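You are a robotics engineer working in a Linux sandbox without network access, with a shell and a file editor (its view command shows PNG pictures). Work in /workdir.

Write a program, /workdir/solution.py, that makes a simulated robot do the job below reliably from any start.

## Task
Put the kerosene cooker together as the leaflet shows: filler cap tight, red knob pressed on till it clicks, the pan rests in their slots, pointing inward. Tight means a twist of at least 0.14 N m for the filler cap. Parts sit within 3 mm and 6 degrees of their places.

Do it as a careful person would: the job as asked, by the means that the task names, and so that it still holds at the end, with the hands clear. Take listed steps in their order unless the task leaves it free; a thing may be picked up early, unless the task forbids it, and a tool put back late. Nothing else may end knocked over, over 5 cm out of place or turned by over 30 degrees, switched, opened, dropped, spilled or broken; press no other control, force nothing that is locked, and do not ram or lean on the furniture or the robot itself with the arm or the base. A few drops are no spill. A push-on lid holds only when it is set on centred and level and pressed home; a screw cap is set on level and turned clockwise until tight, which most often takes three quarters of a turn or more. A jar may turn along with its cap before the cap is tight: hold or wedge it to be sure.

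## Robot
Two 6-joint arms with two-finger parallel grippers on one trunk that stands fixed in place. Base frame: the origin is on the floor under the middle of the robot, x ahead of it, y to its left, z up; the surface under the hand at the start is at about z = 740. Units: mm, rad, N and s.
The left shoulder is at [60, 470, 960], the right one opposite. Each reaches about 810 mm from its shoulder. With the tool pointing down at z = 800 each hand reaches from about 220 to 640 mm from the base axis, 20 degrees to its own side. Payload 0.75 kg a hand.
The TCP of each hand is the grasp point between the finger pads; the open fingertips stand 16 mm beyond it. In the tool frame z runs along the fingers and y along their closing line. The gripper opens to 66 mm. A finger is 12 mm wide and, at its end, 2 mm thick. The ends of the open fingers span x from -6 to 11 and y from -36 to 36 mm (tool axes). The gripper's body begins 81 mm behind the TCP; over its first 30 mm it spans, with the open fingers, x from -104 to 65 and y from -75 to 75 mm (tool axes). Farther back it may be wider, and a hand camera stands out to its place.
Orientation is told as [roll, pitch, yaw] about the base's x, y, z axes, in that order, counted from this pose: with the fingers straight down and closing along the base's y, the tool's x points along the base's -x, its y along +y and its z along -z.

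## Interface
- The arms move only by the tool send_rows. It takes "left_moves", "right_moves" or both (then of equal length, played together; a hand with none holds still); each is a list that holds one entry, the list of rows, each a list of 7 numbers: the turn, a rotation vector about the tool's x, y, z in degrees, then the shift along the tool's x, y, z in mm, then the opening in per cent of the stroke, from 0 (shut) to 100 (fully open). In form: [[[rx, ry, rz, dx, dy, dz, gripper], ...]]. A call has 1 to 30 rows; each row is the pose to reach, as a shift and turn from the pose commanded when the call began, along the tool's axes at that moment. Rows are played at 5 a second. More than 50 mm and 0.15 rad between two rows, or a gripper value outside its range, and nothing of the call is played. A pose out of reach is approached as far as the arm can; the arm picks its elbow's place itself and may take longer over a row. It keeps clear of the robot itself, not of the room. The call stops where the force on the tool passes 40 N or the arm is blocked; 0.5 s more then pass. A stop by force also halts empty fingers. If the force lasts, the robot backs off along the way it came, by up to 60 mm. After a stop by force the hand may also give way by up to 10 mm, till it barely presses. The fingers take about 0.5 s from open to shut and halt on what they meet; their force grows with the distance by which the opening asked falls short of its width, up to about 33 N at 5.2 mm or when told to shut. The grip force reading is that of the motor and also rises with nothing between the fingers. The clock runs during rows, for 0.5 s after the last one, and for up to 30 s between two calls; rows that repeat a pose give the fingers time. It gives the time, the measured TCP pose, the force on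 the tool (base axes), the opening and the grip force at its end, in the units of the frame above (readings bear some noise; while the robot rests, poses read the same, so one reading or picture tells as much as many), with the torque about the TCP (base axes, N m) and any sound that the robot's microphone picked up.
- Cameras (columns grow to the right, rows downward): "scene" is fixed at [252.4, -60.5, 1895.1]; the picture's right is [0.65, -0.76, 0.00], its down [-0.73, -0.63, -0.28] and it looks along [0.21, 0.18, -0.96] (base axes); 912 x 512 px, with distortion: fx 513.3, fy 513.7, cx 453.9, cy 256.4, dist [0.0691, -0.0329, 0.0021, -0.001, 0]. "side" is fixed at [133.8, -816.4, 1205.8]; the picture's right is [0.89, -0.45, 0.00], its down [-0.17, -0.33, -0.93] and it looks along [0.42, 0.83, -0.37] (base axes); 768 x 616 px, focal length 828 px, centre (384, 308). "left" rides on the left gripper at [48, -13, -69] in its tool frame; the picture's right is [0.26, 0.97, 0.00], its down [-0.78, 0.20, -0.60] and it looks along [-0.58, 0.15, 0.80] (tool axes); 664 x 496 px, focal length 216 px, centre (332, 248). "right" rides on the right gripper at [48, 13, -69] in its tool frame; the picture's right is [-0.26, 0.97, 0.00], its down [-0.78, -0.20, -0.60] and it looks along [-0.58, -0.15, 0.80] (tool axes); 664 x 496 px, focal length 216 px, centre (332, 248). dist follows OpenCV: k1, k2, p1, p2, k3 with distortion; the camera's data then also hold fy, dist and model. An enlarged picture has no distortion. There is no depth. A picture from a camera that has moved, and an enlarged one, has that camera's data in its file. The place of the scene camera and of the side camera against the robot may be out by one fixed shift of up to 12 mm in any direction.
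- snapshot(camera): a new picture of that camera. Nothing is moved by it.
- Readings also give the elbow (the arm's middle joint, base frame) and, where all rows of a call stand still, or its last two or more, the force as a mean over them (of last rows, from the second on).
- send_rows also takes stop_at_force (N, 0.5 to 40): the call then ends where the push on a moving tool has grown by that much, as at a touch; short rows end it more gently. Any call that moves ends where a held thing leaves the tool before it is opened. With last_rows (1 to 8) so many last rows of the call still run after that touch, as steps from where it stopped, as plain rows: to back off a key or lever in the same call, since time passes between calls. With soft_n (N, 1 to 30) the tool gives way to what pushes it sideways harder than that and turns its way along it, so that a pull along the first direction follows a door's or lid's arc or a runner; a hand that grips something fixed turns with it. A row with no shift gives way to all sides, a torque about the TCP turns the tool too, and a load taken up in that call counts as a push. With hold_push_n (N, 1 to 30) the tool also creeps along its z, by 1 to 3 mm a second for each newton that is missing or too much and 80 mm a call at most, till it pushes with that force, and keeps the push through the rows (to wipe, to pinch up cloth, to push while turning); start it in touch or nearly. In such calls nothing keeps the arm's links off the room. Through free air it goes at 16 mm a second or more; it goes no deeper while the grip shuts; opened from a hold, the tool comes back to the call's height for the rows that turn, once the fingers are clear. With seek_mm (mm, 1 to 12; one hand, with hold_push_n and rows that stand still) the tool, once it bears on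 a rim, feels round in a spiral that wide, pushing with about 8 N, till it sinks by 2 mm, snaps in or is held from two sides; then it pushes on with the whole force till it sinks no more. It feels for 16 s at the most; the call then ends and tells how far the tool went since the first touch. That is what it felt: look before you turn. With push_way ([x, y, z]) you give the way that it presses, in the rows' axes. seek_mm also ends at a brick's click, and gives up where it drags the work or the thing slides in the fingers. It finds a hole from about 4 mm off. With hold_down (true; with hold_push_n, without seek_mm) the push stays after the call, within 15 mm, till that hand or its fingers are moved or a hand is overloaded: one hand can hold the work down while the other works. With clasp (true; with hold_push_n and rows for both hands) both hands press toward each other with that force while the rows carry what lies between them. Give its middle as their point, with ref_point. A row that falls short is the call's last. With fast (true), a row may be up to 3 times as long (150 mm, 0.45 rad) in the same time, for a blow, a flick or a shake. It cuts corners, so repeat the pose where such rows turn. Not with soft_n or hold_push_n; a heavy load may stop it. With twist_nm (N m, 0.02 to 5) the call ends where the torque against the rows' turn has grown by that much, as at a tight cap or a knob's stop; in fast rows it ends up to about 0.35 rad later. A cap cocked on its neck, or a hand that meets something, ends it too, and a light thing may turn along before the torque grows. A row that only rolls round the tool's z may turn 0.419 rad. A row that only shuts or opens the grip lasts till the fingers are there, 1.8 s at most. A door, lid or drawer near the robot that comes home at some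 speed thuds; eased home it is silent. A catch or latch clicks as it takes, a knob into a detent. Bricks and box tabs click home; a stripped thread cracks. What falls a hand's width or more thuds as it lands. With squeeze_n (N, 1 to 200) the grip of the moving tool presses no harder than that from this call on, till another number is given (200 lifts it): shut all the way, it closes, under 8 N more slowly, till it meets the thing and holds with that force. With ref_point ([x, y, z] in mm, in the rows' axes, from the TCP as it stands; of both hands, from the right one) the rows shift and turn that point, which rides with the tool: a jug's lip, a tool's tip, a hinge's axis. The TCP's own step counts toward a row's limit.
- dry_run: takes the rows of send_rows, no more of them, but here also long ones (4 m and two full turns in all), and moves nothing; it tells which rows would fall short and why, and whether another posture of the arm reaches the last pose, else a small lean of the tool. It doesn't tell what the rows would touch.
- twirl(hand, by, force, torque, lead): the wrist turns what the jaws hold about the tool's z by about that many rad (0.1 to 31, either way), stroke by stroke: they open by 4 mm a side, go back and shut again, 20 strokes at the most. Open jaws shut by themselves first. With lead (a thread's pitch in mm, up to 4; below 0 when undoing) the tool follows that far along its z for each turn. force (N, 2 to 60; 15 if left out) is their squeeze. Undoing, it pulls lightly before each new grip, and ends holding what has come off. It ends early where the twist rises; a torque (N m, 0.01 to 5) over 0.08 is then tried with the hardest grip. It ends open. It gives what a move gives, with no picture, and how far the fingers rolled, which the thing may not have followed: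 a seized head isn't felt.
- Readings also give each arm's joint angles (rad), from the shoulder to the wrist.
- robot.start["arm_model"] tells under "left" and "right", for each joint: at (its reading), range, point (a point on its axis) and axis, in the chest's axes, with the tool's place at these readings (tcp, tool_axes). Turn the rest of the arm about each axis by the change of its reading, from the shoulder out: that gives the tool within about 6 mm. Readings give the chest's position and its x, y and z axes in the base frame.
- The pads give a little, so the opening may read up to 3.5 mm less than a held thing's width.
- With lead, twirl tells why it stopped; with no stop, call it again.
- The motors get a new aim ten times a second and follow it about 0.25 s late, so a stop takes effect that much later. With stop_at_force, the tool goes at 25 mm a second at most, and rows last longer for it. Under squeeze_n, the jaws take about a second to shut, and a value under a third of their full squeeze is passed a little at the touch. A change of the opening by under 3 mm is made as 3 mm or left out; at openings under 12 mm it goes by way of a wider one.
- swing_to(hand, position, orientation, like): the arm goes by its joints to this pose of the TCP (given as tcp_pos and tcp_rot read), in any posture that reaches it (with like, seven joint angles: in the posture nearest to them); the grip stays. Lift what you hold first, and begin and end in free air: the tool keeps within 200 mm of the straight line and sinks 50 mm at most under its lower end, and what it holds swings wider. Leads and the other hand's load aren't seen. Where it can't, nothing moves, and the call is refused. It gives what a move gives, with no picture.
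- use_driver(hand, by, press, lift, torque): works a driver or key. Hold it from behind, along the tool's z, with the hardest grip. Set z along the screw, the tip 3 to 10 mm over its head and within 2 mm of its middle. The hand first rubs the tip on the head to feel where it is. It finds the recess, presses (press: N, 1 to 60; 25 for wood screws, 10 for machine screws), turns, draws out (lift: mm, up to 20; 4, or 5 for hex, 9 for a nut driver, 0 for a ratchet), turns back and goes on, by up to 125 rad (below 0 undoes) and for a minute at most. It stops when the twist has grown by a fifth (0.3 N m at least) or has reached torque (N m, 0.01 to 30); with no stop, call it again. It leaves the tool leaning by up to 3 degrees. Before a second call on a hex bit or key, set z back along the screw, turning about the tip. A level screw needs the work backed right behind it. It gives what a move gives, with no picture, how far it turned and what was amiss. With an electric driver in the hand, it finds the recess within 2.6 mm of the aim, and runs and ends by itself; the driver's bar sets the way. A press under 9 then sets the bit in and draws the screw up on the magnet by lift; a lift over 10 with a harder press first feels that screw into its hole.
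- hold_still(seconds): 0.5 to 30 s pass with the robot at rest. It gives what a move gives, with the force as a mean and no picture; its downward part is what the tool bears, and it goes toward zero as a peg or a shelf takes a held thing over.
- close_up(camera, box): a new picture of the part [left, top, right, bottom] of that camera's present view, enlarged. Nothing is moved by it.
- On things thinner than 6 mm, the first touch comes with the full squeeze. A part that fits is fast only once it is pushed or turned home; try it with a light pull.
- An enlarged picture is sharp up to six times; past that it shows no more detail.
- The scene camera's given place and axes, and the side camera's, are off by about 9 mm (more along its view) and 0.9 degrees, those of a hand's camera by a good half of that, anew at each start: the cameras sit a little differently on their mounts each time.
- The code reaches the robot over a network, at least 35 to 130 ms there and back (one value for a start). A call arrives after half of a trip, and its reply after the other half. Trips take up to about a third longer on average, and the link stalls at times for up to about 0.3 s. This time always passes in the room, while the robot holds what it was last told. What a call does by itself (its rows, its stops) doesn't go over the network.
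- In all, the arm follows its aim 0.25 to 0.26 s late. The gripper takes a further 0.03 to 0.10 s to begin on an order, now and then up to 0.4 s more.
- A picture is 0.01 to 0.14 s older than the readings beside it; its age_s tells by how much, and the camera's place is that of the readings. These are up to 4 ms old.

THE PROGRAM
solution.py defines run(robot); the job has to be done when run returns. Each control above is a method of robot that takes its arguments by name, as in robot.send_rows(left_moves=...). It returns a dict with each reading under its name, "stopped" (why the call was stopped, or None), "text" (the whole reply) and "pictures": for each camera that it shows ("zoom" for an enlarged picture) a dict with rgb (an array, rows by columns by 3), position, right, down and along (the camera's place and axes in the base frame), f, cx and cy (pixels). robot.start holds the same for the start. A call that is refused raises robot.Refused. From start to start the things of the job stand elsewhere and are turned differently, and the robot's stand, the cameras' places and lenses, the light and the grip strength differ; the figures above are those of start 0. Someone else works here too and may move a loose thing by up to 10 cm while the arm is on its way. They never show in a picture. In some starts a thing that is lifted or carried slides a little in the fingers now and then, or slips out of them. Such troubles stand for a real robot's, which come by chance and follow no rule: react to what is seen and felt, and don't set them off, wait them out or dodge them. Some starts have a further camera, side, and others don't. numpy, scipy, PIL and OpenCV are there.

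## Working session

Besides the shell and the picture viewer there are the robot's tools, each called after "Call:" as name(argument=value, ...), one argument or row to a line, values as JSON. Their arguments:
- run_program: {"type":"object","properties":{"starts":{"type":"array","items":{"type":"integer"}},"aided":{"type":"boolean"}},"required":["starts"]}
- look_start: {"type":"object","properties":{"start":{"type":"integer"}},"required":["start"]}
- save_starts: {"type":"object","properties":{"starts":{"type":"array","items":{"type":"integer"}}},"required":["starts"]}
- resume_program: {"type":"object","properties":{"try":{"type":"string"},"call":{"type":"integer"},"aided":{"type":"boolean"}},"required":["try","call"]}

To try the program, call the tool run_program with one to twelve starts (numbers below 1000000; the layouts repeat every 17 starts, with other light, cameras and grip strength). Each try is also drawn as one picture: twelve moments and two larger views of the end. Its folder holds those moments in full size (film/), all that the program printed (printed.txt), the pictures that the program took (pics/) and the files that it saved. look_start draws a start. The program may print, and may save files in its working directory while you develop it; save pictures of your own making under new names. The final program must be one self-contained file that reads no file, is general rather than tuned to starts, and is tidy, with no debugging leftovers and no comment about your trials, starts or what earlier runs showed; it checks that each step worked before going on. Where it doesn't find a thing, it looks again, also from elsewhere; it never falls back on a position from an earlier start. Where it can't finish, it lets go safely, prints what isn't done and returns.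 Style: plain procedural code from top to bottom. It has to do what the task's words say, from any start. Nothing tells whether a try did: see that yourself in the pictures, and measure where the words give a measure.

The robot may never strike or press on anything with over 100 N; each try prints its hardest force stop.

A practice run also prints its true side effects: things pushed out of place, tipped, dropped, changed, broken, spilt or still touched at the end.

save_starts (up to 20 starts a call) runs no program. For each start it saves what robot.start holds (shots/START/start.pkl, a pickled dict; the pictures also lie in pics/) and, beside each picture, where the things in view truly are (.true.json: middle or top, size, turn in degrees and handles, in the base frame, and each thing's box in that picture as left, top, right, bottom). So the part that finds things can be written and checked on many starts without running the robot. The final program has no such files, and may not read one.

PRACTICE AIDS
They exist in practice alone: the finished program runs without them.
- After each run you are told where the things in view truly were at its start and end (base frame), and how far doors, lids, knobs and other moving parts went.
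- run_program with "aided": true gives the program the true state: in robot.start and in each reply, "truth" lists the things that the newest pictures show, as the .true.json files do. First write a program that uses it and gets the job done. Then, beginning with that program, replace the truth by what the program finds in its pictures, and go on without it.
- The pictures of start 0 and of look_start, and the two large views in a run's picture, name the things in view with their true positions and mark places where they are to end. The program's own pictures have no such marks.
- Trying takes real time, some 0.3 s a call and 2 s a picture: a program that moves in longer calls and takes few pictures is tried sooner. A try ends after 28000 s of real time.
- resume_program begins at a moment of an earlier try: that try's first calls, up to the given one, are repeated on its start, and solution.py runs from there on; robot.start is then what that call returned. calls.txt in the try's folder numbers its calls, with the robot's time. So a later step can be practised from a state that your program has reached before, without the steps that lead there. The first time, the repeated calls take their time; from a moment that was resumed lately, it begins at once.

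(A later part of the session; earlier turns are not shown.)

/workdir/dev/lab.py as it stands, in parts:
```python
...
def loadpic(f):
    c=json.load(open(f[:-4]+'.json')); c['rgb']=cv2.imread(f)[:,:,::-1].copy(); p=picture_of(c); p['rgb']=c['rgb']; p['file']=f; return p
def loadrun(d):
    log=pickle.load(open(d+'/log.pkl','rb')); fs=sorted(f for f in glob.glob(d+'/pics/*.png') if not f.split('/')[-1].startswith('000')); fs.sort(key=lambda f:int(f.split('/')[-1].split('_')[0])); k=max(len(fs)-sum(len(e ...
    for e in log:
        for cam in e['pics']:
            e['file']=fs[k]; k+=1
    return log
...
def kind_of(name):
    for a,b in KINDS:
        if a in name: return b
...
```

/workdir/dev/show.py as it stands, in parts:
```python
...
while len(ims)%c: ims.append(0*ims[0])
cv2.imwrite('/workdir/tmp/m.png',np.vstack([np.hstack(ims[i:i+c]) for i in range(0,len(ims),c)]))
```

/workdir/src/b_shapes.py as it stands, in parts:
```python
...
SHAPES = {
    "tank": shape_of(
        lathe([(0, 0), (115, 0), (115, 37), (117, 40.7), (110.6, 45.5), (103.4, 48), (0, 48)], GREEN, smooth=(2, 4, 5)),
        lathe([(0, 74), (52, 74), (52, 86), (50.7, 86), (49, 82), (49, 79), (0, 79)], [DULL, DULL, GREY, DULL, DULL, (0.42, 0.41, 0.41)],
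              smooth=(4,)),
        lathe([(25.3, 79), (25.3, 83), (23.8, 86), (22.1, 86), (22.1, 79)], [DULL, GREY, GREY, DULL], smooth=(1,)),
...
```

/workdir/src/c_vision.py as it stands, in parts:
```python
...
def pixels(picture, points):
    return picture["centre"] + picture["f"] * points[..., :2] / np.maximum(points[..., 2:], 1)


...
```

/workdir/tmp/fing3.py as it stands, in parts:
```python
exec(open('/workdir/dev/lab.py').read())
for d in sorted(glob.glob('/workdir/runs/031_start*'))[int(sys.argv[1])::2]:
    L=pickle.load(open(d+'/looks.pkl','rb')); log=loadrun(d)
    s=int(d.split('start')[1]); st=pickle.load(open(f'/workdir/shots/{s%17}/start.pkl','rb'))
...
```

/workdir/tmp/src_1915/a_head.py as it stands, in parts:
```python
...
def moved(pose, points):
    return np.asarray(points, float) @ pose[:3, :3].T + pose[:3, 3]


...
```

```bash
cd /workdir; cat src/h_work.py src/i_mount.py; cat dev/logger.py
```

```text
# ---------------------------------------------------------------- taking and setting down

def goal_of(arm, target, offset, height):
    """The tool's pose at which it, or the part that it holds, is at an offset from the target, and raised by the height."""
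    pose = shift(z=height) @ (target["pose"] @ offset if target else offset)
    return pose @ inv(arm["holds"]["grip"]) if arm["holds"] else pose


def working_point(arm):
    return arm["holds"]["grip"][:3, 3] if arm["holds"] else PADS


def align(job, arm, target, offset, height, mm):
    """Move, look and correct till the hand is that near to its goal."""
    for attempt in range(6):
        settle(job, arm, goal_of(arm, target, offset, height), 0.8 * mm, working_point(arm))
        look(job, arm, target)
        miss, angle = miss_of(arm, goal_of(arm, target, offset, height), working_point(arm))
        say("miss", miss, "%.1f" % np.degrees(angle))  # DEBUG
        if norm(miss * (1, 1, 0.5)) < mm * (1 + attempt / 4) and angle < 0.015 * (1 + mm):
            return
    raise Trouble(f"the {arm['hand']} hand does not come to its place")


def take(job, arm, thing, grip):
    """Close the fingers on a thing, with the tool at this pose in the thing's frame."""
    _, width, opening = HOLDS[thing["kind"]]
    rise = rise_of(thing["kind"])
    for other in job["arms"].values():
        if other is not arm:
            park(job, other)
    travel(job, arm, goal_of(arm, thing, grip, rise + 40), opening)
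    picture = look(job, arm, thing)
    if thing["kind"] == "rest":
        check_nose(job, arm, picture, thing)
    align(job, arm, thing, grip, rise + 10, min((opening - width) / 4, 3))
    align(job, arm, thing, grip, 0, 1.6)
    set_opening(job, arm, 0)
    say("width", arm["width"])  # DEBUG
    if not holds_firmly(arm, thing):
        raise Trouble(f"the fingers missed the {thing['name']}")


def holds_firmly(arm, thing):
    width = HOLDS[thing["kind"]][1]
    return max(width - 5, 0.3) < arm["width"] < width + 4


def pick_up(job, thing, plan):
    arm, turn = plan["arm"], inv(thing["pose"]) @ plan["start"]
    take(job, arm, thing, turn @ plan["grip"])
    off = step_of(inv(tool_pose(arm)) @ thing["pose"] @ turn @ plan["grip"])
    thing["grip"], thing["seat"], arm["holds"] = pose_of(off * (0, 1, 0, 1, 0, 1)) @ inv(plan["grip"]), None, thing
    thing["fitted"] = 0
    glide(job, arm, shift(z=rise_of(thing["kind"]) + 10) @ tool_pose(arm), 8)
    look(job, arm)


def release(job, arm, kind):
    """Open the fingers where they are, and rise above what they held."""
    drive(job, arm, [arm["joints"]])
    set_opening(job, arm, HOLDS[kind][2])
    glide(job, arm, lifted(arm, tool_pose(arm), rise_of(kind) + 12), 8)


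def let_go(job, arm):
    thing = arm["holds"]
    thing["pose"], thing["grip"], arm["holds"] = tool_pose(arm) @ thing["grip"], None, None
    release(job, arm, thing["kind"])


def set_down(job, arm, spot):
    """Stand the held part on the table."""
    thing = arm["holds"]
    travel(job, arm, goal_of(arm, None, spot, 40))
    look(job, arm)
    align(job, arm, None, spot, 12, 4)
    creep(job, arm, goal_of(arm, None, spot, -2), working_point(arm), 4)
    let_go(job, arm)
    thing["pose"] = on_table(*thing["pose"][:2, 3], heading(thing["pose"]))
    look(job, arm, thing)


def move_part(job, thing, plan):
    """Take a part to another spot on the table."""
    if not np.isfinite(plan["cost"]):
        raise Trouble(f"there is no way to move the {thing['name']}")
    say("\n==== move", thing["name"], plan["arm"]["hand"], plan["goal"][:2, 3])  # DEBUG
    if thing["grip"] is None:
        pick_up(job, thing, plan)
    set_down(job, plan["arm"], plan["goal"])


def nearest_shoulder(job, place):
    return min((arm["shoulder"] for arm in job["arms"].values()), key=lambda shoulder: norm(shoulder - place))


def drag_tank(job, drag):
    """Clear the way, then draw the tank along by a post, turning the hand as the tank turns."""
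    tank, arm, grip = job["things"]["tank"], drag["arm"], drag["grip"]
    way = np.vstack([columns_of([dict(tank, pose=pose)]) for pose in drag["passed"]])
    for thing in drag["blockers"]:
        plan = plan_aside(job, thing, nearest_shoulder(job, thing["pose"][:3, 3]), 430, way)
        if not np.isfinite(plan["cost"]):
            thing["toll"] += 6
            return
        move_part(job, thing, plan)
    say("\n==== drag", arm["hand"], np.round(drag["way"]), drag["passed"][-1][:2, 3])  # DEBUG
    take(job, arm, tank, grip)
    goal, sag = flat(moved(drag["passed"][-1] @ grip, PADS)), arm["sag"]
    for _ in range(int(abs(drag["way"]) / 12) + 5):
        pads = flat(moved(tool_pose(arm), PADS))
        if abs(goal - pads) < 8 or abs(pads - flat(moved(tank["pose"] @ grip, PADS))) > 7:
            break
        step = (goal - pads) * min(20 / abs(goal - pads), 1)
        glide(job, arm, towed_pose(tank["pose"], drag["post"], step) @ grip, 8)
        put(job, tank, towed_pose(tank["pose"], drag["post"], flat(moved(tool_pose(arm), PADS)) - pads))
        look(job, arm, tank)
        say("at", tank["pose"][:2, 3], "%.0f" % np.degrees(heading(tank["pose"])), step_of(inv(tank["pose"] @ grip) @ tool_pose(arm)) * (57, 57, 57, 1, 1, 1), arm["width"])  # DEBUG
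    arm["sag"] = sag
    release(job, arm, "tank")
    look(job, arm, tank)


# ---------------------------------------------------------------- mounting
# For some kinds: the height above the seat to which the hand takes the part, and how much higher it may be let go.

LAST_WAY = {"cap": (4.5, 3.6), "knob": (3, 3.6), "ring": (0, 7), "rest": (0, 3.6)}


def insert(job, arm, bearer, seat):
    """Carry the held part to its seat and let it down; where it is held up on a rim, try again a little aside."""
    thing = arm["holds"]
    entries, (stop, drop) = ENTRIES[thing["kind"]], LAST_WAY.get(thing["kind"], (-1, 3.6))
    travel(job, arm, goal_of(arm, bearer, seat, entries[0] + 40), watchful=True)
    look(job, arm, bearer)
    for height in entries[:-1]:
        align(job, arm, bearer, seat, height + 10, 2)
    for attempt in range(5):
        aim = shift(*min(attempt, 1.5) * np.array([np.cos(2.2 * attempt), np.sin(2.2 * attempt)])) @ seat
        align(job, arm, bearer, aim, entries[-1] + 9, 1.6)
        creep(job, arm, goal_of(arm, bearer, aim, stop), working_point(arm), 1.2)
        look(job, arm, bearer)
        above = -miss_of(arm, goal_of(arm, bearer, aim, stop), working_point(arm))[0][2]
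        say("\nabove %.1f" % above, tr(job["robot"], thing["kind"].split()[0]) * int(above > 3.6))  # DEBUG
        if above < drop:
            return
    raise Trouble(f"the {thing['name']} does not go down")


def screw_down(job, arm, cap, offset):
    """Turn the cap clockwise, in strokes that keep the hand clear of the posts, till the twist rises twice running."""
    middle, stops = arm["aim"], 0
    for stroke in range(24):
        stopped = send(job, arm, between(arm["aim"], middle @ spin(0.6), 5), twist_nm=0.2)
        stops = stops + 1 if "torque" in str(stopped) else 0
        say("stroke", stroke, stops, arm["width"])  # DEBUG
        if not holds_firmly(arm, cap):
            raise Trouble("the cap left the fingers")
        if stops == 2:
            return True
        set_opening(job, arm, HOLDS["cap"][2])
        send(job, arm, between(arm["aim"], middle @ spin(-0.6), 5, 0.14))
        put(job, cap, shift(z=-np.clip(cap["seat"][2, 3] - SEATS["cap"][2, 3], 0, 0.38)) @ cap["pose"])
        if stroke % 2:
            align(job, arm, job["things"]["tank"], offset @ spin(-0.6), 1, 2)
            drive(job, arm, [arm["joints"]])
            middle = arm["aim"] @ spin(0.6)
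        set_opening(job, arm, 0)
    return False


def press_home(job, arm, knob):
    """Press on the knob with the shut fingertips, harder and harder, till it clicks."""
    tip, sag = (2.5, 0, 16), arm["sag"]
    pose = shift(*moved(knob["pose"], (0, 0, 22))) @ frame(tool_pose(arm)[:3, :3]) @ inv(shift(*tip))
    set_opening(job, arm, 0)
    settle(job, arm, shift(z=12) @ pose, 1.5, tip)
    creep(job, arm, shift(z=3) @ pose, tip, 1.5)
    for force in range(8, 31, 2):
        if "snap" in job["heard"] or norm(miss_of(arm, pose, tip)[0] * (1, 1, 0.8)) > 6.5:
            break
        press(job, arm, pose, tip, force)
        say("press", arm["push"], miss_of(arm, pose, tip)[0])  # DEBUG
    arm["sag"] = sag
    glide(job, arm, lifted(arm, tool_pose(arm), 20), 8)
    set_opening(job, arm, 66)
    return "snap" in job["heard"]


def sits_right(job, arm, thing, seat):
    """Look at a part that was put on, and note how it truly sits; tells whether that is as it should."""
    bearer = bearer_of(job, thing)
    picture = look(job, arm, bearer, doubtful=with_mounted(job, thing))
    put(job, thing, bearer["pose"] @ seat)
    pose = measure(job, arm, picture, thing)
    if pose is None:
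        thing["seat"] = thing["pose"] = None
        raise Trouble(f"the {thing['name']} is not seen on its seat")
    off = step_of(inv(thing["pose"]) @ pose)
    say("\nSEATED", thing["name"], off * (57, 57, 57, 1, 1, 1))  # DEBUG
    right = norm(off[:2]) < min(2.3 / FOOTPRINTS[thing["kind"]], 0.08) and abs(off[2]) < 0.09 and norm(off[3:5]) < 3 and off[5] < 2.5
    put(job, thing, thing["pose"] @ pose_of(off * ((0, 0, 1, 1, 1, 0) if right else 1)))
    return right


def mount(job, thing, plan):
    """Pick a part up, put it on, make it fast and check it; a cap that is on its neck already is only tightened."""
    bearer, arm, kind, job["heard"] = bearer_of(job, thing), plan["arm"], thing["kind"], ""
    say("\n==== mount", thing["name"], arm["hand"], "%.1f" % plan["cost"], "tilt %.0f" % np.degrees(np.arccos(min(1, -plan["grip"][2, 2]))))  # DEBUG
    if kind == "cap" and thing["seat"] is not None:
        seat = inv(bearer["pose"]) @ plan["goal"]
        take(job, arm, thing, inv(thing["pose"]) @ plan["goal"] @ plan["grip"])
    else:
        pick_up(job, thing, plan)
        plan = plan_move(job, thing, seats_for(job, thing), ENTRIES[kind][0])
        if not np.isfinite(plan["cost"]):
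            raise Trouble(f"the {thing['name']} sits awry in the fingers")
        seat = inv(bearer["pose"]) @ plan["goal"]
        insert(job, arm, bearer, seat)
        thing["pose"], thing["grip"], arm["holds"] = shift(z=6 * (kind == "cap")) @ bearer["pose"] @ seat, None, None
        thing["seat"] = inv(job["things"]["tank"]["pose"]) @ thing["pose"]
    fast = kind != "cap" or screw_down(job, arm, thing, seat @ grip_at("cap", 0, 0, 0))
    release(job, arm, kind)
    if kind == "knob":
        fast = press_home(job, arm, thing)
    thing["done"] = sits_right(job, arm, thing, seat) and fast


# ---------------------------------------------------------------- the job

def advance(job, thing):
    """Do the next thing that this part needs: bring the tank within reach, hand the part over, or mount it."""
    things = job["things"]
    stage = PARTS[:6] if thing["name"] in PARTS[:6] else PARTS[6:]
    if things["ring"]["seat"] is None:
        drag = plan_drag(job, [things[name] for name in stage if not things[name]["done"]], job["caution"])
        if drag:
            return drag_tank(job, drag)
    goals = seats_for(job, thing)
    if thing["kind"] == "ring" and job["caution"] < 3 and not slots_in_reach(job, goals[0]):
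        job["caution"] += 1
        return None
    plan = plan_move(job, thing, goals, ENTRIES[thing["kind"]][0])
    if np.isfinite(plan["cost"]):
        job["caution"] = 0
        return mount(job, thing, plan)
    plan = plan_hand_over(job, thing, goals)
    if not np.isfinite(plan["cost"]):
        job["caution"] += 1
        if job["caution"] < 3:
            return None
        plan = plan_aside(job, thing, nearest_shoulder(job, goals[0, :3, 3]), 430)
    return move_part(job, thing, plan)


def free_hands(job):
    """Stand on the table what the hands still hold, and open them."""
    for arm in job["arms"].values():
        thing, arm["sag"] = arm["holds"], np.zeros(6)
        if thing and holds_firmly(arm, thing):
            move_part(job, thing, plan_aside(job, thing, (tool_pose(arm) @ thing["grip"])[:3, 3], 0))
        elif thing:
            thing["pose"] = thing["grip"] = arm["holds"] = None
        if arm["opening"] == 0:
            set_opening(job, arm, arm["width"] + 16)


def take_stock(job, thing):
    """Free the hands and find everything anew, from above too if something is hidden."""
    free_hands(job)
    survey(job)
    search_from_above(job)
    for needed in (job["things"]["tank"], thing):
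        if needed["pose"] is None:
            raise Trouble(f"the {needed['name']} is not to be found")


def run(robot):
    robot = Logged(robot)  # DEBUG
    job = {"robot": robot, "scene": None, "heard": "", "caution": 0, "arms": {hand: new_arm(robot.start, hand) for hand in HANDS},
           "things": {name: new_thing(name) for name in ("tank",) + PARTS}}
    unsure = True
    if RESUME: job = resumed(robot, *RESUME)  # DEBUG
    for _ in range(60):
        thing = next((job["things"][name] for name in PARTS if not job["things"][name]["done"]), None)
        if thing is None:
            break
        try:
            if unsure or thing["pose"] is None:
                take_stock(job, thing)
            checkpoint(job); robot.save()  # DEBUG
            unsure = False
            advance(job, thing)
        except (Trouble, robot.Refused) as trouble:
            print(f"{thing['name']}: {trouble}")
            say("\nTROUBLE", robot.n, trouble)  # DEBUG
            unsure = True
            if debug_stop(job): return  # DEBUG
    for arm in job["arms"].values():
        park(job, arm)
    robot.save()  # DEBUG
    print("not done:", [name for name in PARTS if not job["things"][name]["done"]])
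import pickle, time
np.set_printoptions(suppress=True,precision=1,linewidth=250)
SAID=open('said.txt','w'); LOOKS={}
def say(*a): print(*a,end=' | ',file=SAID,flush=True)
def remember(job,arm,picture):
    v=view_of(arm); LOOKS[job['robot'].n]=dict(hand=arm['hand'],view=v,mount=arm['mount'],width=arm['width'],tool=tool_pose(arm),read=arm['read'],held=(arm['holds']['kind'],arm['holds']['grip']) if arm['holds'] else None,things=[(t['kind'],t['pose']) for t in standing(job)])
class Logged:
    def __init__(s,robot): s.robot=robot; s.start=robot.start if 'left' in robot.start['pictures'] and 'right' in robot.start['pictures'] else pickle.load(open('/workdir/shots/15/start.pkl','rb')); s.Refused=robot.Refused; s.log=[]; s.r=robot.start; s.truth=robot.start.get('truth'); s.tag=None; s.n=0; ROBOT.append(s)
    def __getattr__(s,name):
        def call(**k):
            r=getattr(s.robot,name)(**k); s.n+=1
            if 't' in r: s.r=r
            if r.get('truth'): s.truth=r['truth']
            for key in r:
                if 'sound' in key or 'heard' in key or 'micro' in key: say('SOUND',s.n,key,r[key])
            if r.get('stopped'): say('STOP',s.n,r['stopped'])
            s.log.append(dict(n=s.n,name=name,tag=s.tag,args=k,reply={a:b for a,b in r.items() if a!='pictures'},pics={c:{a:b for a,b in p.items() if a!='rgb'} for c,p in r['pictures'].items()}))
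            return r
        return call
    def save(s): pickle.dump(s.log,open('log.pkl','wb')); pickle.dump(LOOKS,open('looks.pkl','wb'))
def new_job(robot):
    return {'robot':robot,'scene':None,'heard':'','arms':{h:new_arm(robot.start,h) for h in HANDS},'things':{n:new_thing(n) for n in ('tank',)+PARTS}}
import copy,traceback
STATES={}
def checkpoint(job):
    STATES[job['robot'].n+job.get('base',0)]=copy.deepcopy({k:(v if k!='arms' else {h:dict(a) for h,a in v.items()}) for k,v in job.items() if k!='robot'}); pickle.dump(STATES,open('states.pkl','wb')); say('\nCHECKPOINT',job['robot'].n+job.get('base',0))
def resumed(robot,run,n):
    import glob
    job=pickle.load(open(glob.glob('/workdir/runs/'+run+'*/states.pkl')[0],'rb'))[n]; job['robot']=robot; job['base']=n; job.setdefault('heard',''); [take_reading(a,robot.robot.start) for a in job['arms'].values() if a['hand']+'_tcp_pos' in robot.robot.start]; return job
def tr(robot,word): return [(t['centre'],t['yaw'],t['tilt'],t['foot_top_z']) for t in robot.truth or [] if word in t['name']]
def rep(r): say({k:v for k,v in r.items() if k not in('pictures','text','truth') and not k.startswith(('left','chest')) and 'joint' not in k and 'elbow' not in k})

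TROUBLES=[0]
def debug_stop(job):
    TROUBLES[0]+=1; job['robot'].save(); return TROUBLES[0]>=MAXTROUBLES
VERB=False
_run=run
def run(robot):
    try: _run(robot)
    except Exception:
        say('\nTROUBLE CRASH',traceback.format_exc()[-300:].replace('\n',' ')); print(traceback.format_exc()); ROBOT[0].save()
ROBOT=[]
```

```bash
cd /workdir; for s in 0 1 2 3 5 6 9; do echo "== $s"; grep -a -E "^(DROPPED|LIES|TROUBLE)" runs/032_start$s/said.txt | cut -c1-110; done; cat dev/lab.py
```

```text
== 0
DROPPED cap 114 False | 
DROPPED knob 157 False | 
DROPPED spreader 53 False | 
DROPPED rest 1 107 True | 
DROPPED rest 2 175 False | 
DROPPED rest 3 64 True | 
DROPPED narrow sleeve 191 False | 
DROPPED wide sleeve 55 False | 
DROPPED drum 125 False | 
LIES narrow flame sleeve [711.0, -363.0, 760.0] 108.0 90 | 
LIES flame spreader [748.0, -214.0, 752.0] -46.0 0 | 
LIES wide flame sleeve [561.0, -8.0, 769.0] -92.0 90 | 
LIES heat drum [677.0, -112.0, 780.0] -108.0 0 | 
LIES pan rest [510.0, 229.0, 794.0] 96.0 90 | 
LIES pan rest [376.0, 135.0, 745.0] 4.0 90 | 
LIES filler cap [580.0, -281.0, 749.0] -18.0 180 | 
LIES wick lever knob [447.0, -50.0, 751.0] 151.0 85 | 
== 1
DROPPED cap 196 False | 
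DROPPED knob 120 False | 
DROPPED spreader 80 False | 
DROPPED rest 1 112 False | 
DROPPED rest 2 167 False | 
DROPPED rest 3 104 False | 
DROPPED narrow sleeve 62 False | 
DROPPED wide sleeve 150 False | 
DROPPED drum 133 False | 
LIES narrow flame sleeve [475.0, -247.0, 760.0] 154.0 90 | 
LIES flame spreader [519.0, -333.0, 752.0] -64.0 0 | 
LIES wide flame sleeve [705.0, -86.0, 769.0] 142.0 90 | 
LIES heat drum [566.0, -138.0, 780.0] -43.0 180 | 
LIES pan rest [370.0, 244.0, 771.0] 42.0 90 | 
LIES pan rest [293.0, 261.0, 745.0] 119.0 90 | 
LIES filler cap [486.0, -177.0, 749.0] 29.0 0 | 
== 2
DROPPED cap 144 False | 
DROPPED knob 77 False | 
DROPPED spreader 108 False | 
DROPPED rest 1 90 False | 
DROPPED rest 2 63 False | 
TROUBLE the rest 3 is not where it was | 
DROPPED narrow sleeve 48 False | 
DROPPED wide sleeve 156 False | 
DROPPED drum 182 False | 
LIES narrow flame sleeve [378.0, -163.0, 777.0] -81.0 0 | 
LIES flame spreader [507.0, -301.0, 752.0] -151.0 0 | 
LIES wide flame sleeve [719.0, -362.0, 769.0] -75.0 90 | 
LIES heat drum [639.0, -752.0, 752.0] 148.0 140 | 
LIES pan rest [398.0, 205.0, 745.0] -115.0 90 | 
LIES pan rest [360.0, 210.0, 745.0] 87.0 90 | 
LIES pan rest [355.0, 148.0, 745.0] -166.0 90 | 
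LIES filler cap [361.0, -295.0, 749.0] 139.0 0 | 
LIES wick lever knob [764.0, -347.0, 751.0] 82.0 0 | 
== 3
DROPPED cap 126 False | 
DROPPED knob 168 False | 
DROPPED spreader 165 False | 
DROPPED rest 1 185 True | 
DROPPED rest 2 103 False | 
DROPPED rest 3 161 False | 
DROPPED narrow sleeve 70 False | 
DROPPED wide sleeve 45 False | 
DROPPED drum 122 False | 
LIES narrow flame sleeve [409.0, -213.0, 760.0] 125.0 90 | 
LIES flame spreader [455.0, -375.0, 752.0] 166.0 0 | 
LIES wide flame sleeve [506.0, -413.0, 775.0] 173.0 0 | 
LIES heat drum [514.0, -332.0, 780.0] 80.0 0 | 
LIES pan rest [568.0, 144.0, 745.0] 93.0 90 | 
LIES pan rest [330.0, 162.0, 745.0] 61.0 90 | 
LIES pan rest [470.0, 213.0, 757.0] -95.0 0 | 
LIES filler cap [690.0, -336.0, 749.0] 5.0 180 | 
LIES wick lever knob [555.0, -241.0, 751.0] 30.0 0 | 
== 5
DROPPED cap 162 False | 
DROPPED knob 153 False | 
DROPPED spreader 197 False | 
DROPPED rest 1 47 True | 
DROPPED rest 2 199 False | 
TROUBLE the rest 3 is not where it was | 
DROPPED narrow sleeve 54 False | 
DROPPED wide sleeve 127 False | 
DROPPED drum 181 False | 
LIES narrow flame sleeve [441.0, -210.0, 760.0] -39.0 90 | 
LIES flame spreader [601.0, -343.0, 752.0] -2.0 0 | 
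LIES wide flame sleeve [295.0, -5.0, 775.0] 167.0 0 | 
LIES heat drum [690.0, -247.0, 780.0] 1.0 0 | 
LIES pan rest [588.0, 229.0, 757.0] 153.0 0 | 
LIES pan rest [445.0, -133.0, 745.0] -114.0 90 | 
LIES pan rest [569.0, 306.0, 745.0] -146.0 90 | 
LIES filler cap [350.0, -161.0, 749.0] -164.0 180 | 
LIES wick lever knob [554.0, -121.0, 751.0] -21.0 180 | 
== 6
DROPPED cap 69 True | 
DROPPED knob 182 False | 
DROPPED spreader 187 False | 
DROPPED rest 1 103 False | 
DROPPED rest 2 180 False | 
DROPPED rest 3 48 False | 
DROPPED narrow sleeve 191 False | 
DROPPED wide sleeve 54 False | 
DROPPED drum 189 False | 
LIES narrow flame sleeve [726.0, -111.0, 777.0] 82.0 0 | 
LIES flame spreader [672.0, -361.0, 752.0] 88.0 0 | 
LIES wide flame sleeve [488.0, -510.0, 775.0] 83.0 0 | 
LIES heat drum [603.0, -331.0, 780.0] 4.0 0 | 
LIES pan rest [286.0, 340.0, 745.0] -90.0 90 | 
LIES pan rest [532.0, 47.0, 745.0] -158.0 90 | 
LIES filler cap [403.0, -186.0, 798.0] 88.0 178 | 
LIES wick lever knob [560.0, -124.0, 750.0] 42.0 84 | 
== 9
DROPPED cap 164 False | 
DROPPED knob 58 False | 
DROPPED spreader 136 False | 
DROPPED rest 1 52 True | 
DROPPED rest 2 102 True | 
DROPPED rest 3 76 False | 
DROPPED narrow sleeve 106 False | 
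DROPPED wide sleeve 193 False | 
DROPPED drum 181 False | 
LIES narrow flame sleeve [514.0, -421.0, 760.0] 63.0 90 | 
LIES flame spreader [291.0, -330.0, 752.0] 27.0 0 | 
LIES wide flame sleeve [583.0, -147.0, 775.0] 2.0 180 | 
LIES heat drum [449.0, -206.0, 780.0] -40.0 0 | 
LIES pan rest [315.0, 118.0, 745.0] 114.0 90 | 
LIES pan rest [312.0, -230.0, 771.0] 85.0 90 | 
LIES pan rest [418.0, 351.0, 757.0] -111.0 62 | 
LIES filler cap [379.0, -245.0, 757.0] -38.0 91 | 
LIES wick lever knob [345.0, -248.0, 751.0] -99.0 180 | 
import sys,glob,json,pickle,time,os
SRC='/workdir/src/'
for _f in sorted(glob.glob(SRC+'[a-y]_*.py')): exec(compile(open(_f).read(),_f,'exec'),globals())
np.set_printoptions(suppress=True,precision=2,linewidth=200)
def loadpic(f):
    c=json.load(open(f[:-4]+'.json')); c['rgb']=cv2.imread(f)[:,:,::-1].copy(); p=picture_of(c); p['rgb']=c['rgb']; p['file']=f; return p
def loadrun(d):
    log=pickle.load(open(d+'/log.pkl','rb')); fs=sorted(f for f in glob.glob(d+'/pics/*.png') if not f.split('/')[-1].startswith('000')); fs.sort(key=lambda f:int(f.split('/')[-1].split('_')[0])); k=max(len(fs)-sum(len(e['pics']) for e in log),0)
    for e in log:
        for cam in e['pics']:
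            e['file']=fs[k]; k+=1
    return log
def readT(r,h): return frame(Rotation.from_euler('xyz',r[h+'_tcp_rot']).as_matrix()@np.diag([-1.,1,-1]),r[h+'_tcp_pos'])
KINDS=[('tank','tank'),('cap','cap'),('knob','knob'),('narrow','narrow sleeve'),('spreader','spreader'),('wide','wide sleeve'),('drum','drum'),('ring','ring'),('rest','rest')]
def kind_of(name):
    for a,b in KINDS:
        if a in name: return b
def truthT(t):
    T=on_table(t['centre'][0],t['centre'][1],np.radians(t['yaw']))
    return T@shift(-14.5) if 'tank' in t['name'] else T
def draw(p,bodies,others=(),k=1,im=None,col=(0,255,255),gamma=.65):
    if im is None: im=cv2.resize(((rgb_of(p)[:,:,::-1]/255.)**gamma*255).astype(np.uint8),None,fx=k,fy=k,interpolation=cv2.INTER_CUBIC)
    m=edge_marks(p,bodies,others,1500)
    for u,c in zip(pixels(p,m['points']),m['contrast']): cv2.circle(im,(int((u[0]*k-.5)*16),int((u[1]*k-.5)*16)),10,col if norm(c)>.25 else (255,128,0),-1,cv2.LINE_AA,4)
    return im
def truth_of(s):
    t=json.load(open(glob.glob(f'/workdir/shots/{s%17}/pics/*scene.true.json')[0])); t=t if isinstance(t,list) else t['things']
    return [(kind_of(x['name']),truthT(x)) for x in t if abs(x['centre'][1])<640 and kind_of(x['name']) and 'leaflet' not in x['name']]
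def loadmosaic(d):
    m=pickle.load(open(d+'/mosaic.pkl','rb')); m['light']=tint_of(cv2.imread(d+'/mosaic.png')[:,:,::-1].astype(np.float32)/180); m['blurred']={}; m['shading']=1; m['view']=inv(m['pose']); m['fingers']=[]; sp=pixels(m,moved(m['view'],table_grid()[40:-40,15:-40])); m['white']=np.percentile(sample(m,sp,2)[in_view(m,sp)],60,axis=0); m['edges']=sharp_edges(m); return m
def rgb_of(p): L=p['light']; return np.clip((np.exp((L+L.mean(-1,keepdims=True))/2)-.1)*180,0,255)
def say(*a): pass
def remember(*a): pass
def new_job0(s=0):
    st=pickle.load(open(f'/workdir/shots/{s%17}/start.pkl','rb'))
    return {'scene':None,'caution':0,'heard':'','arms':{h:new_arm(st,h) for h in HANDS},'things':{n:new_thing(n) for n in ('tank',)+PARTS}}
def true_job(s):
    job=new_job0(s); i=0
    for k,T in truth_of(s):
        if k=='rest': i+=1
        job['things'][k+' %d'%i if k=='rest' else k]['pose']=T
    job['top']=ConvexHull([(240,-640),(900,-640),(900,640),(240,640)]).equations
    return job
class Replay:
    def __init__(s,d,n=0):
        s.log=loadrun(d); s.i=[i for i,e in enumerate(s.log) if e['name']=='snapshot' and e['args']['camera']=='scene'][n]
    def nxt(s,**k):
        e=s.log[s.i]; s.i+=1; c=list(e['pics'])[0]; return {'pictures':{c:dict(e['pics'][c],rgb=cv2.imread(e['file'])[:,:,::-1].copy())}}
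    snapshot=close_up=nxt
def mosaic_of(d,n=0): return enlarged_picture({'robot':Replay(d,n)},'scene')
def scatter(sets,title='',size=(330,400)):
    W,H=size; im=np.full((H,W,3),255,np.uint8); X=np.concatenate([s[0] for s in sets]); Y=np.concatenate([s[1] for s in sets])
    if not len(X): return im
    x0,x1,y0,y1=X.min(),X.max()+1e-6,Y.min(),Y.max()+1e-6
    P=lambda x,y:(int(35+(x-x0)/(x1-x0)*(W-45)),int(H-20-(y-y0)/(y1-y0)*(H-40)))
    def ticks(a,b):
        st=10**np.floor(np.log10((b-a)/2.5)); st*=(1 if (b-a)/st<8 else 2 if (b-a)/st<14 else 5); return np.arange(np.ceil(a/st)*st,b,st)
    for t in ticks(x0,x1): cv2.line(im,P(t,y0),P(t,y1),(220,220,220)); cv2.putText(im,'%g'%round(t,4),(P(t,y0)[0]-10,H-5),0,.35,(0,0,0))
    for t in ticks(y0,y1): cv2.line(im,P(x0,t),P(x1,t),(220,220,220)); cv2.putText(im,'%g'%round(t,4),(2,P(x0,t)[1]+3),0,.35,(0,0,0))
    for xs,ys,c in sets:
        for x,y in zip(xs,ys): cv2.circle(im,P(x,y),2,c,-1)
    cv2.putText(im,title,(40,14),0,.5,(0,0,0)); return im

VERB=False
```

```bash
cd /workdir; cat > tmp/sheet.py <<'E'
exec(open('/workdir/dev/lab.py').read())
words=sys.argv[1].split(','); tiles=[]
for s in (0,1,2,3,5,6,9):
    d=f'runs/032_start{s}'; log=loadrun(d); L=pickle.load(open(d+'/looks.pkl','rb'))
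    for e in log:
        if isinstance(e['tag'],tuple) and e['name']=='snapshot':
            _,t,c=e['tag']
            if not any(w in t['name'] for w in words): continue
            p=loadpic(e['file']); v=L[e['n']]['view']; q=moved(v,c); u=pixels(p,q); r=int(p['f']*(SHAPES[kind_of(t['name'])]['size']+14)/q[2]*1.2)+4
            M=np.float32([[95/r,0,95-95/r*u[0]],[0,95/r,95-95/r*u[1]]])
            im=cv2.warpAffine(p['rgb'][:,:,::-1].copy(),M,(190,190),flags=cv2.INTER_CUBIC); im=((im/255.)**.75*255).astype(np.uint8)
            cv2.putText(im,f"{s} n{e['n']} t{t['tilt']}",(2,12),0,.45,(0,0,255)); tiles.append(im)
while len(tiles)%8: tiles.append(0*tiles[0])
cv2.imwrite('tmp/m.png',np.vstack([np.hstack(tiles[i:i+8]) for i in range(0,len(tiles),8)]))
E
python3 tmp/sheet.py cap,knob
```

```text
(no output)
```

View /workdir/tmp/m.png

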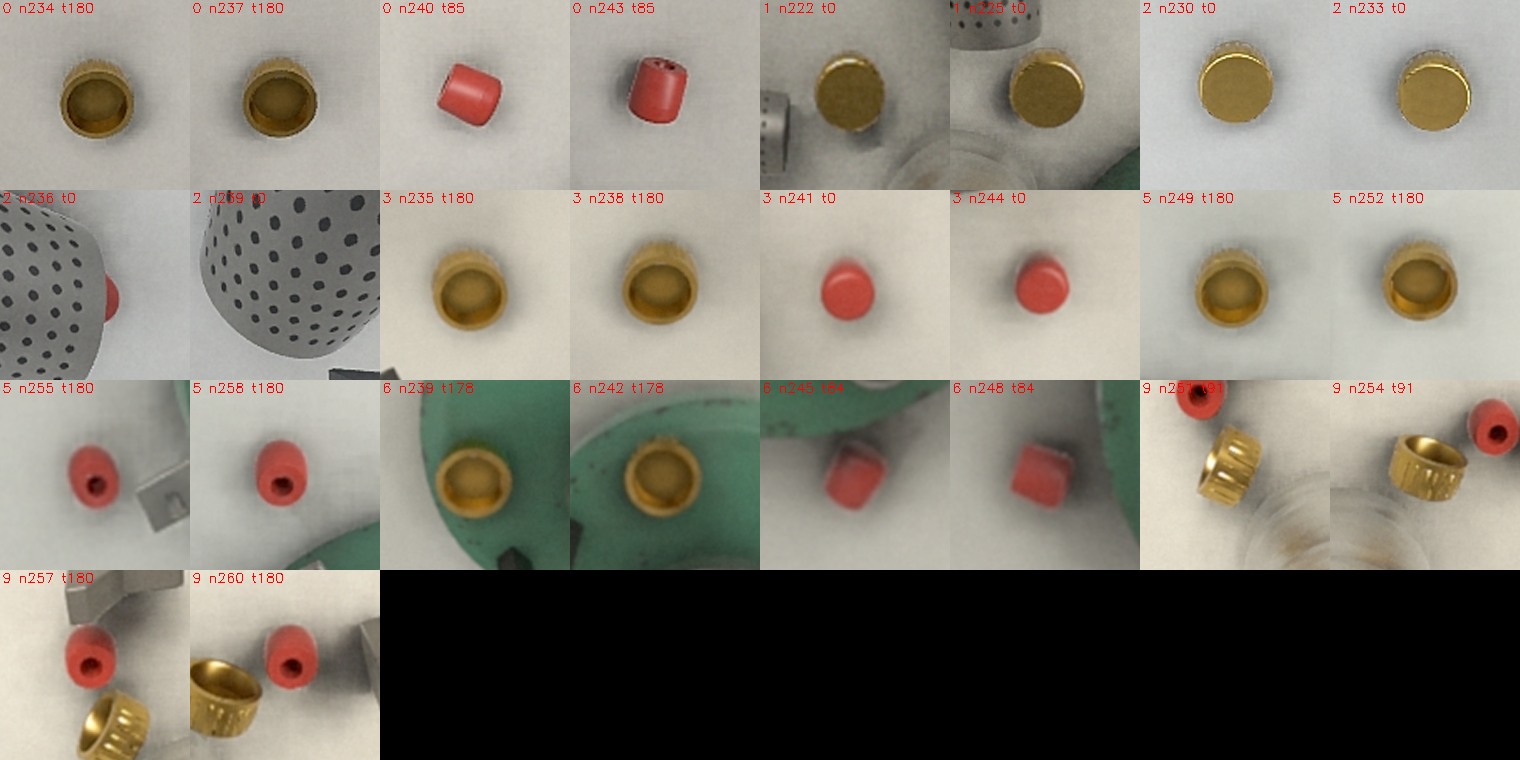

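```bash
cd /workdir; python3 tmp/sheet.py sleeve,drum; cp tmp/m.png tmp/m1.png; python3 tmp/sheet.py rest
```

```text
(no output)
```

View /workdir/tmp/m1.png

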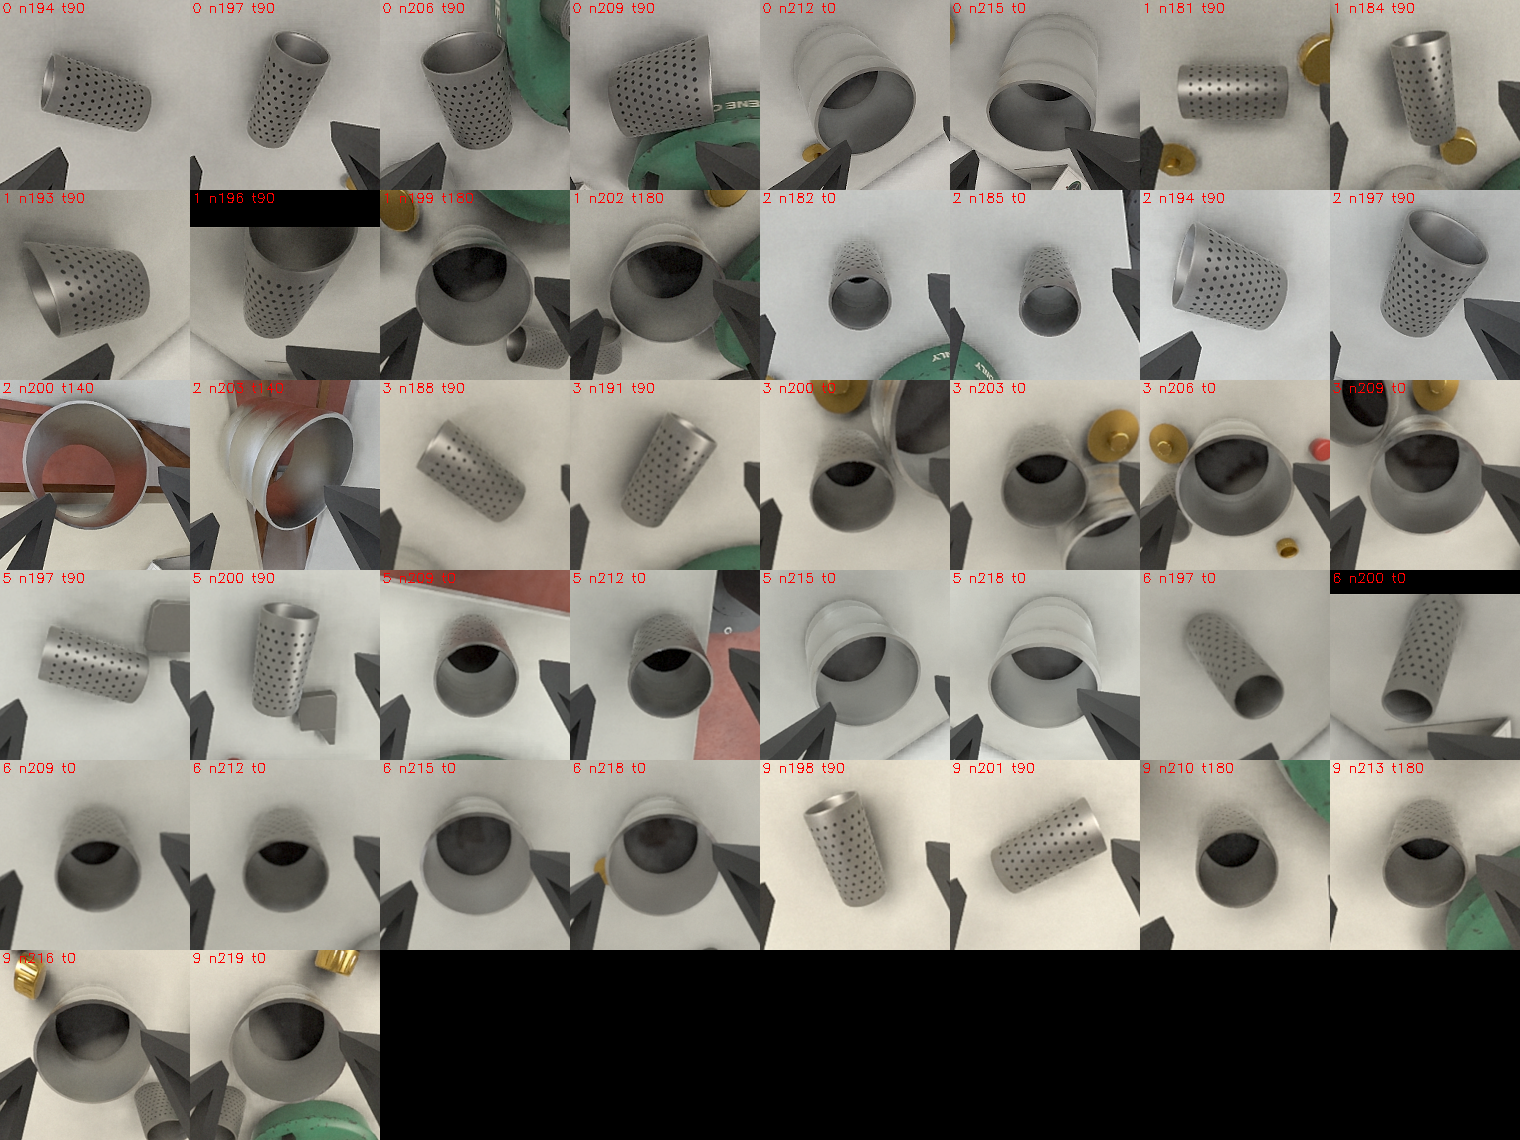

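View /workdir/tmp/m.png

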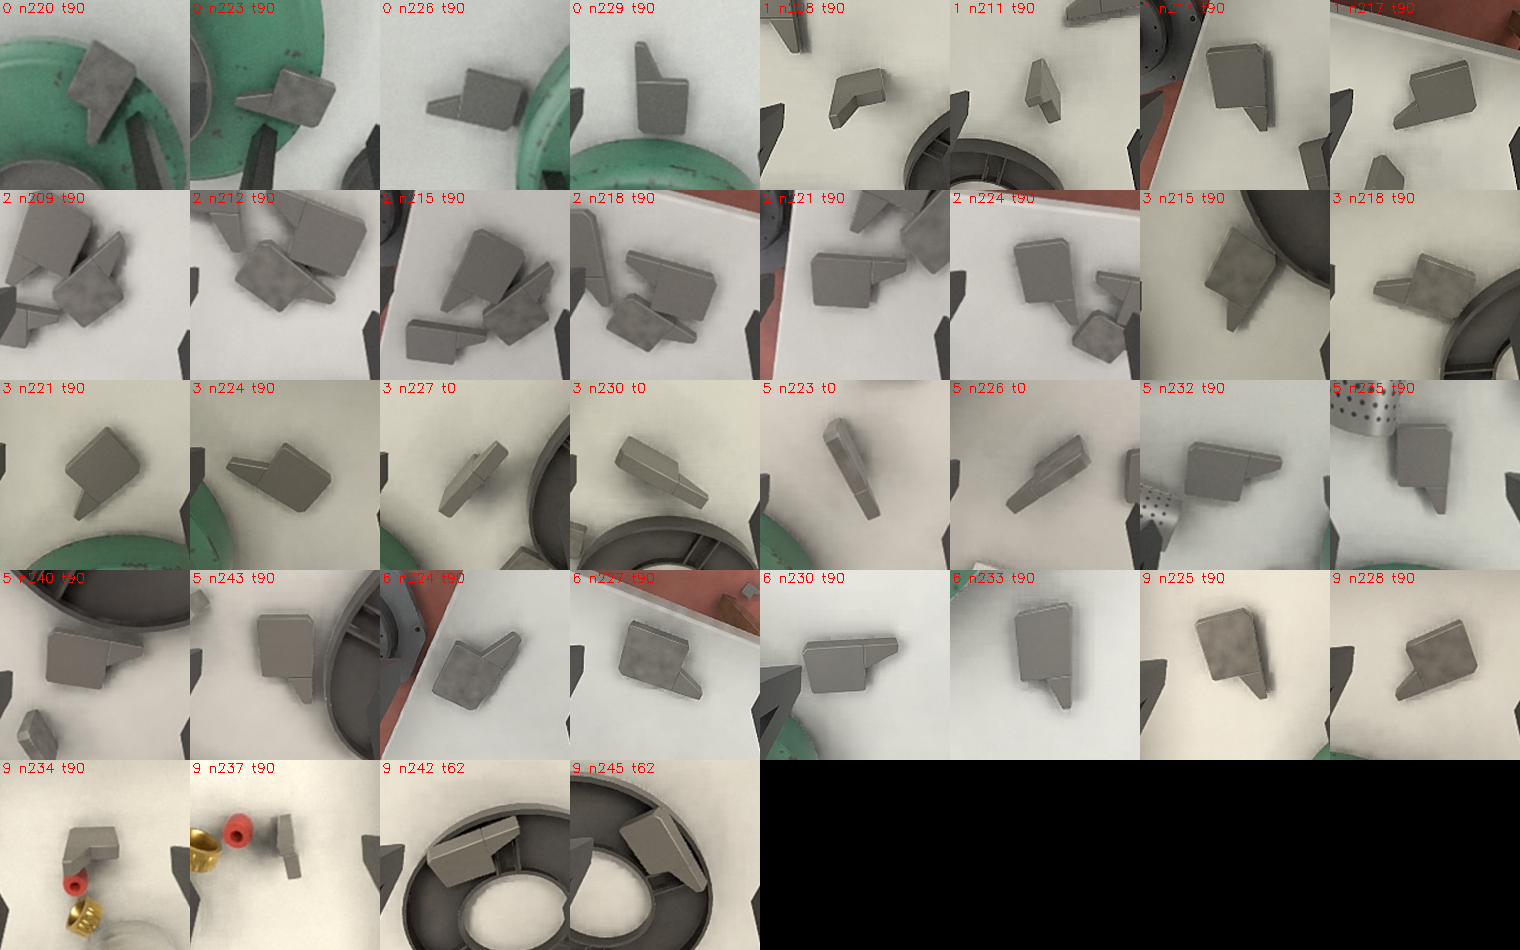

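```bash
cd /workdir; cat dev/ed.py; cat dev/surv.py; cat dev/show.py
```

```text
def ed(f,*pairs):
    p='/workdir/src/'+f; s=open(p).read()
    for a,b in zip(pairs[::2],pairs[1::2]):
        assert s.count(a)==1,(f,s.count(a),a); s=s.replace(a,b)
    open(p,'w').write(s)
def swap(f,start,end,new):
    p='/workdir/src/'+f; s=open(p).read(); a=s.index(start); b=s.index(end,a+1) if end else len(s)
    open(p,'w').write(s[:a]+new+s[b:])
# surv.py RUNGLOB : offline survey test against the truth
exec(open('/workdir/dev/lab.py').read())
for d in sorted(sum([glob.glob('/workdir/runs/'+a) for a in sys.argv[1:]],[])):
    s=int(d.split('start')[1]); job=new_job0(s); t0=time.time()
    p=loadmosaic(d) if os.path.exists(d+'/mosaic.pkl') else mosaic_of(d)
    if 'fingers' not in p:
        p['view']=inv(p['pose']); p['fingers']=[]; sp=pixels(p,moved(p['view'],table_grid()[40:-40,15:-40])); p['white']=np.percentile(sample(p,sp,2)[in_view(p,sp)],60,axis=0)
    out=[]; say=lambda *a: out.append(a)
    find_top(job,p); find_missing(job,p); T=truth_of(s); off=job['things']['tank']['pose'][:2,3]-[P for k,P in T if k=='tank'][0][:2,3]
    sc={a[0]:a[1] for a in out if len(a)==3}; line=''
    for n,t in job['things'].items():
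        if t['pose'] is None: line+=f' {n}:MISSING'; continue
        e,P=min(((norm(P[:2,3]+off-t['pose'][:2,3]),P) for k,P in T if k==t['kind']),key=lambda x:x[0])
        a=abs(np.degrees(wrapped(heading(P)-heading(t['pose']),{'ring':2*np.pi/3}.get(t['kind'],2*np.pi)))) if t['kind'] in NOT_ROUND else 0
        line+=f" {n[:4]}{sc.get(n,'')[1:]}"+(f'!!{e:.0f}mm' if e>12 else '')+(f'!!{a:.0f}deg' if a>8 else '')
    print(d[14:],'%.0fs'%(time.time()-t0),out[0][0][-4:],line,[a[1:3] for a in out if a[0]=='spare'])
# show.py run n1 n2 ... : hand pictures of these calls with the believed shapes drawn in
exec(open('/workdir/dev/lab.py').read())
d=glob.glob('/workdir/runs/'+sys.argv[1])[0]; log=loadrun(d); looks=pickle.load(open(d+'/looks.pkl','rb')); ims=[]
crop='-c' in sys.argv; raw='-r' in sys.argv
for n in [int(a) for a in sys.argv[2:] if a[0]!='-']:
    e=log[n-1]; p=loadpic(e['file']); L=looks.get(n); k=2 if crop else 1
    B=[]
    if L:
        B=[(SHAPES[a],L['view']@T) for a,T in L['things']]+[(FINGERS[s],L['mount']@shift(0,s*L['width']/2)) for s in(-1,1)]
        if L['held']: B.append((SHAPES[L['held'][0]],L['mount']@L['held'][1]))
    im=draw(p,B,k=k) if B and not raw else cv2.resize((255*(p['rgb'][:,:,::-1]/255.)**.65).astype(np.uint8),None,fx=k,fy=k,interpolation=cv2.INTER_CUBIC)
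    im=im[250:746,332:996].copy() if crop else cv2.resize(im,(664,496)); cv2.putText(im,str(n),(5,20),0,.7,(0,0,255),2); ims.append(im)
c=min(len(ims),3)
while len(ims)%c: ims.append(0*ims[0])
cv2.imwrite('/workdir/tmp/m.png',np.vstack([np.hstack(ims[i:i+c]) for i in range(0,len(ims),c)]))
```

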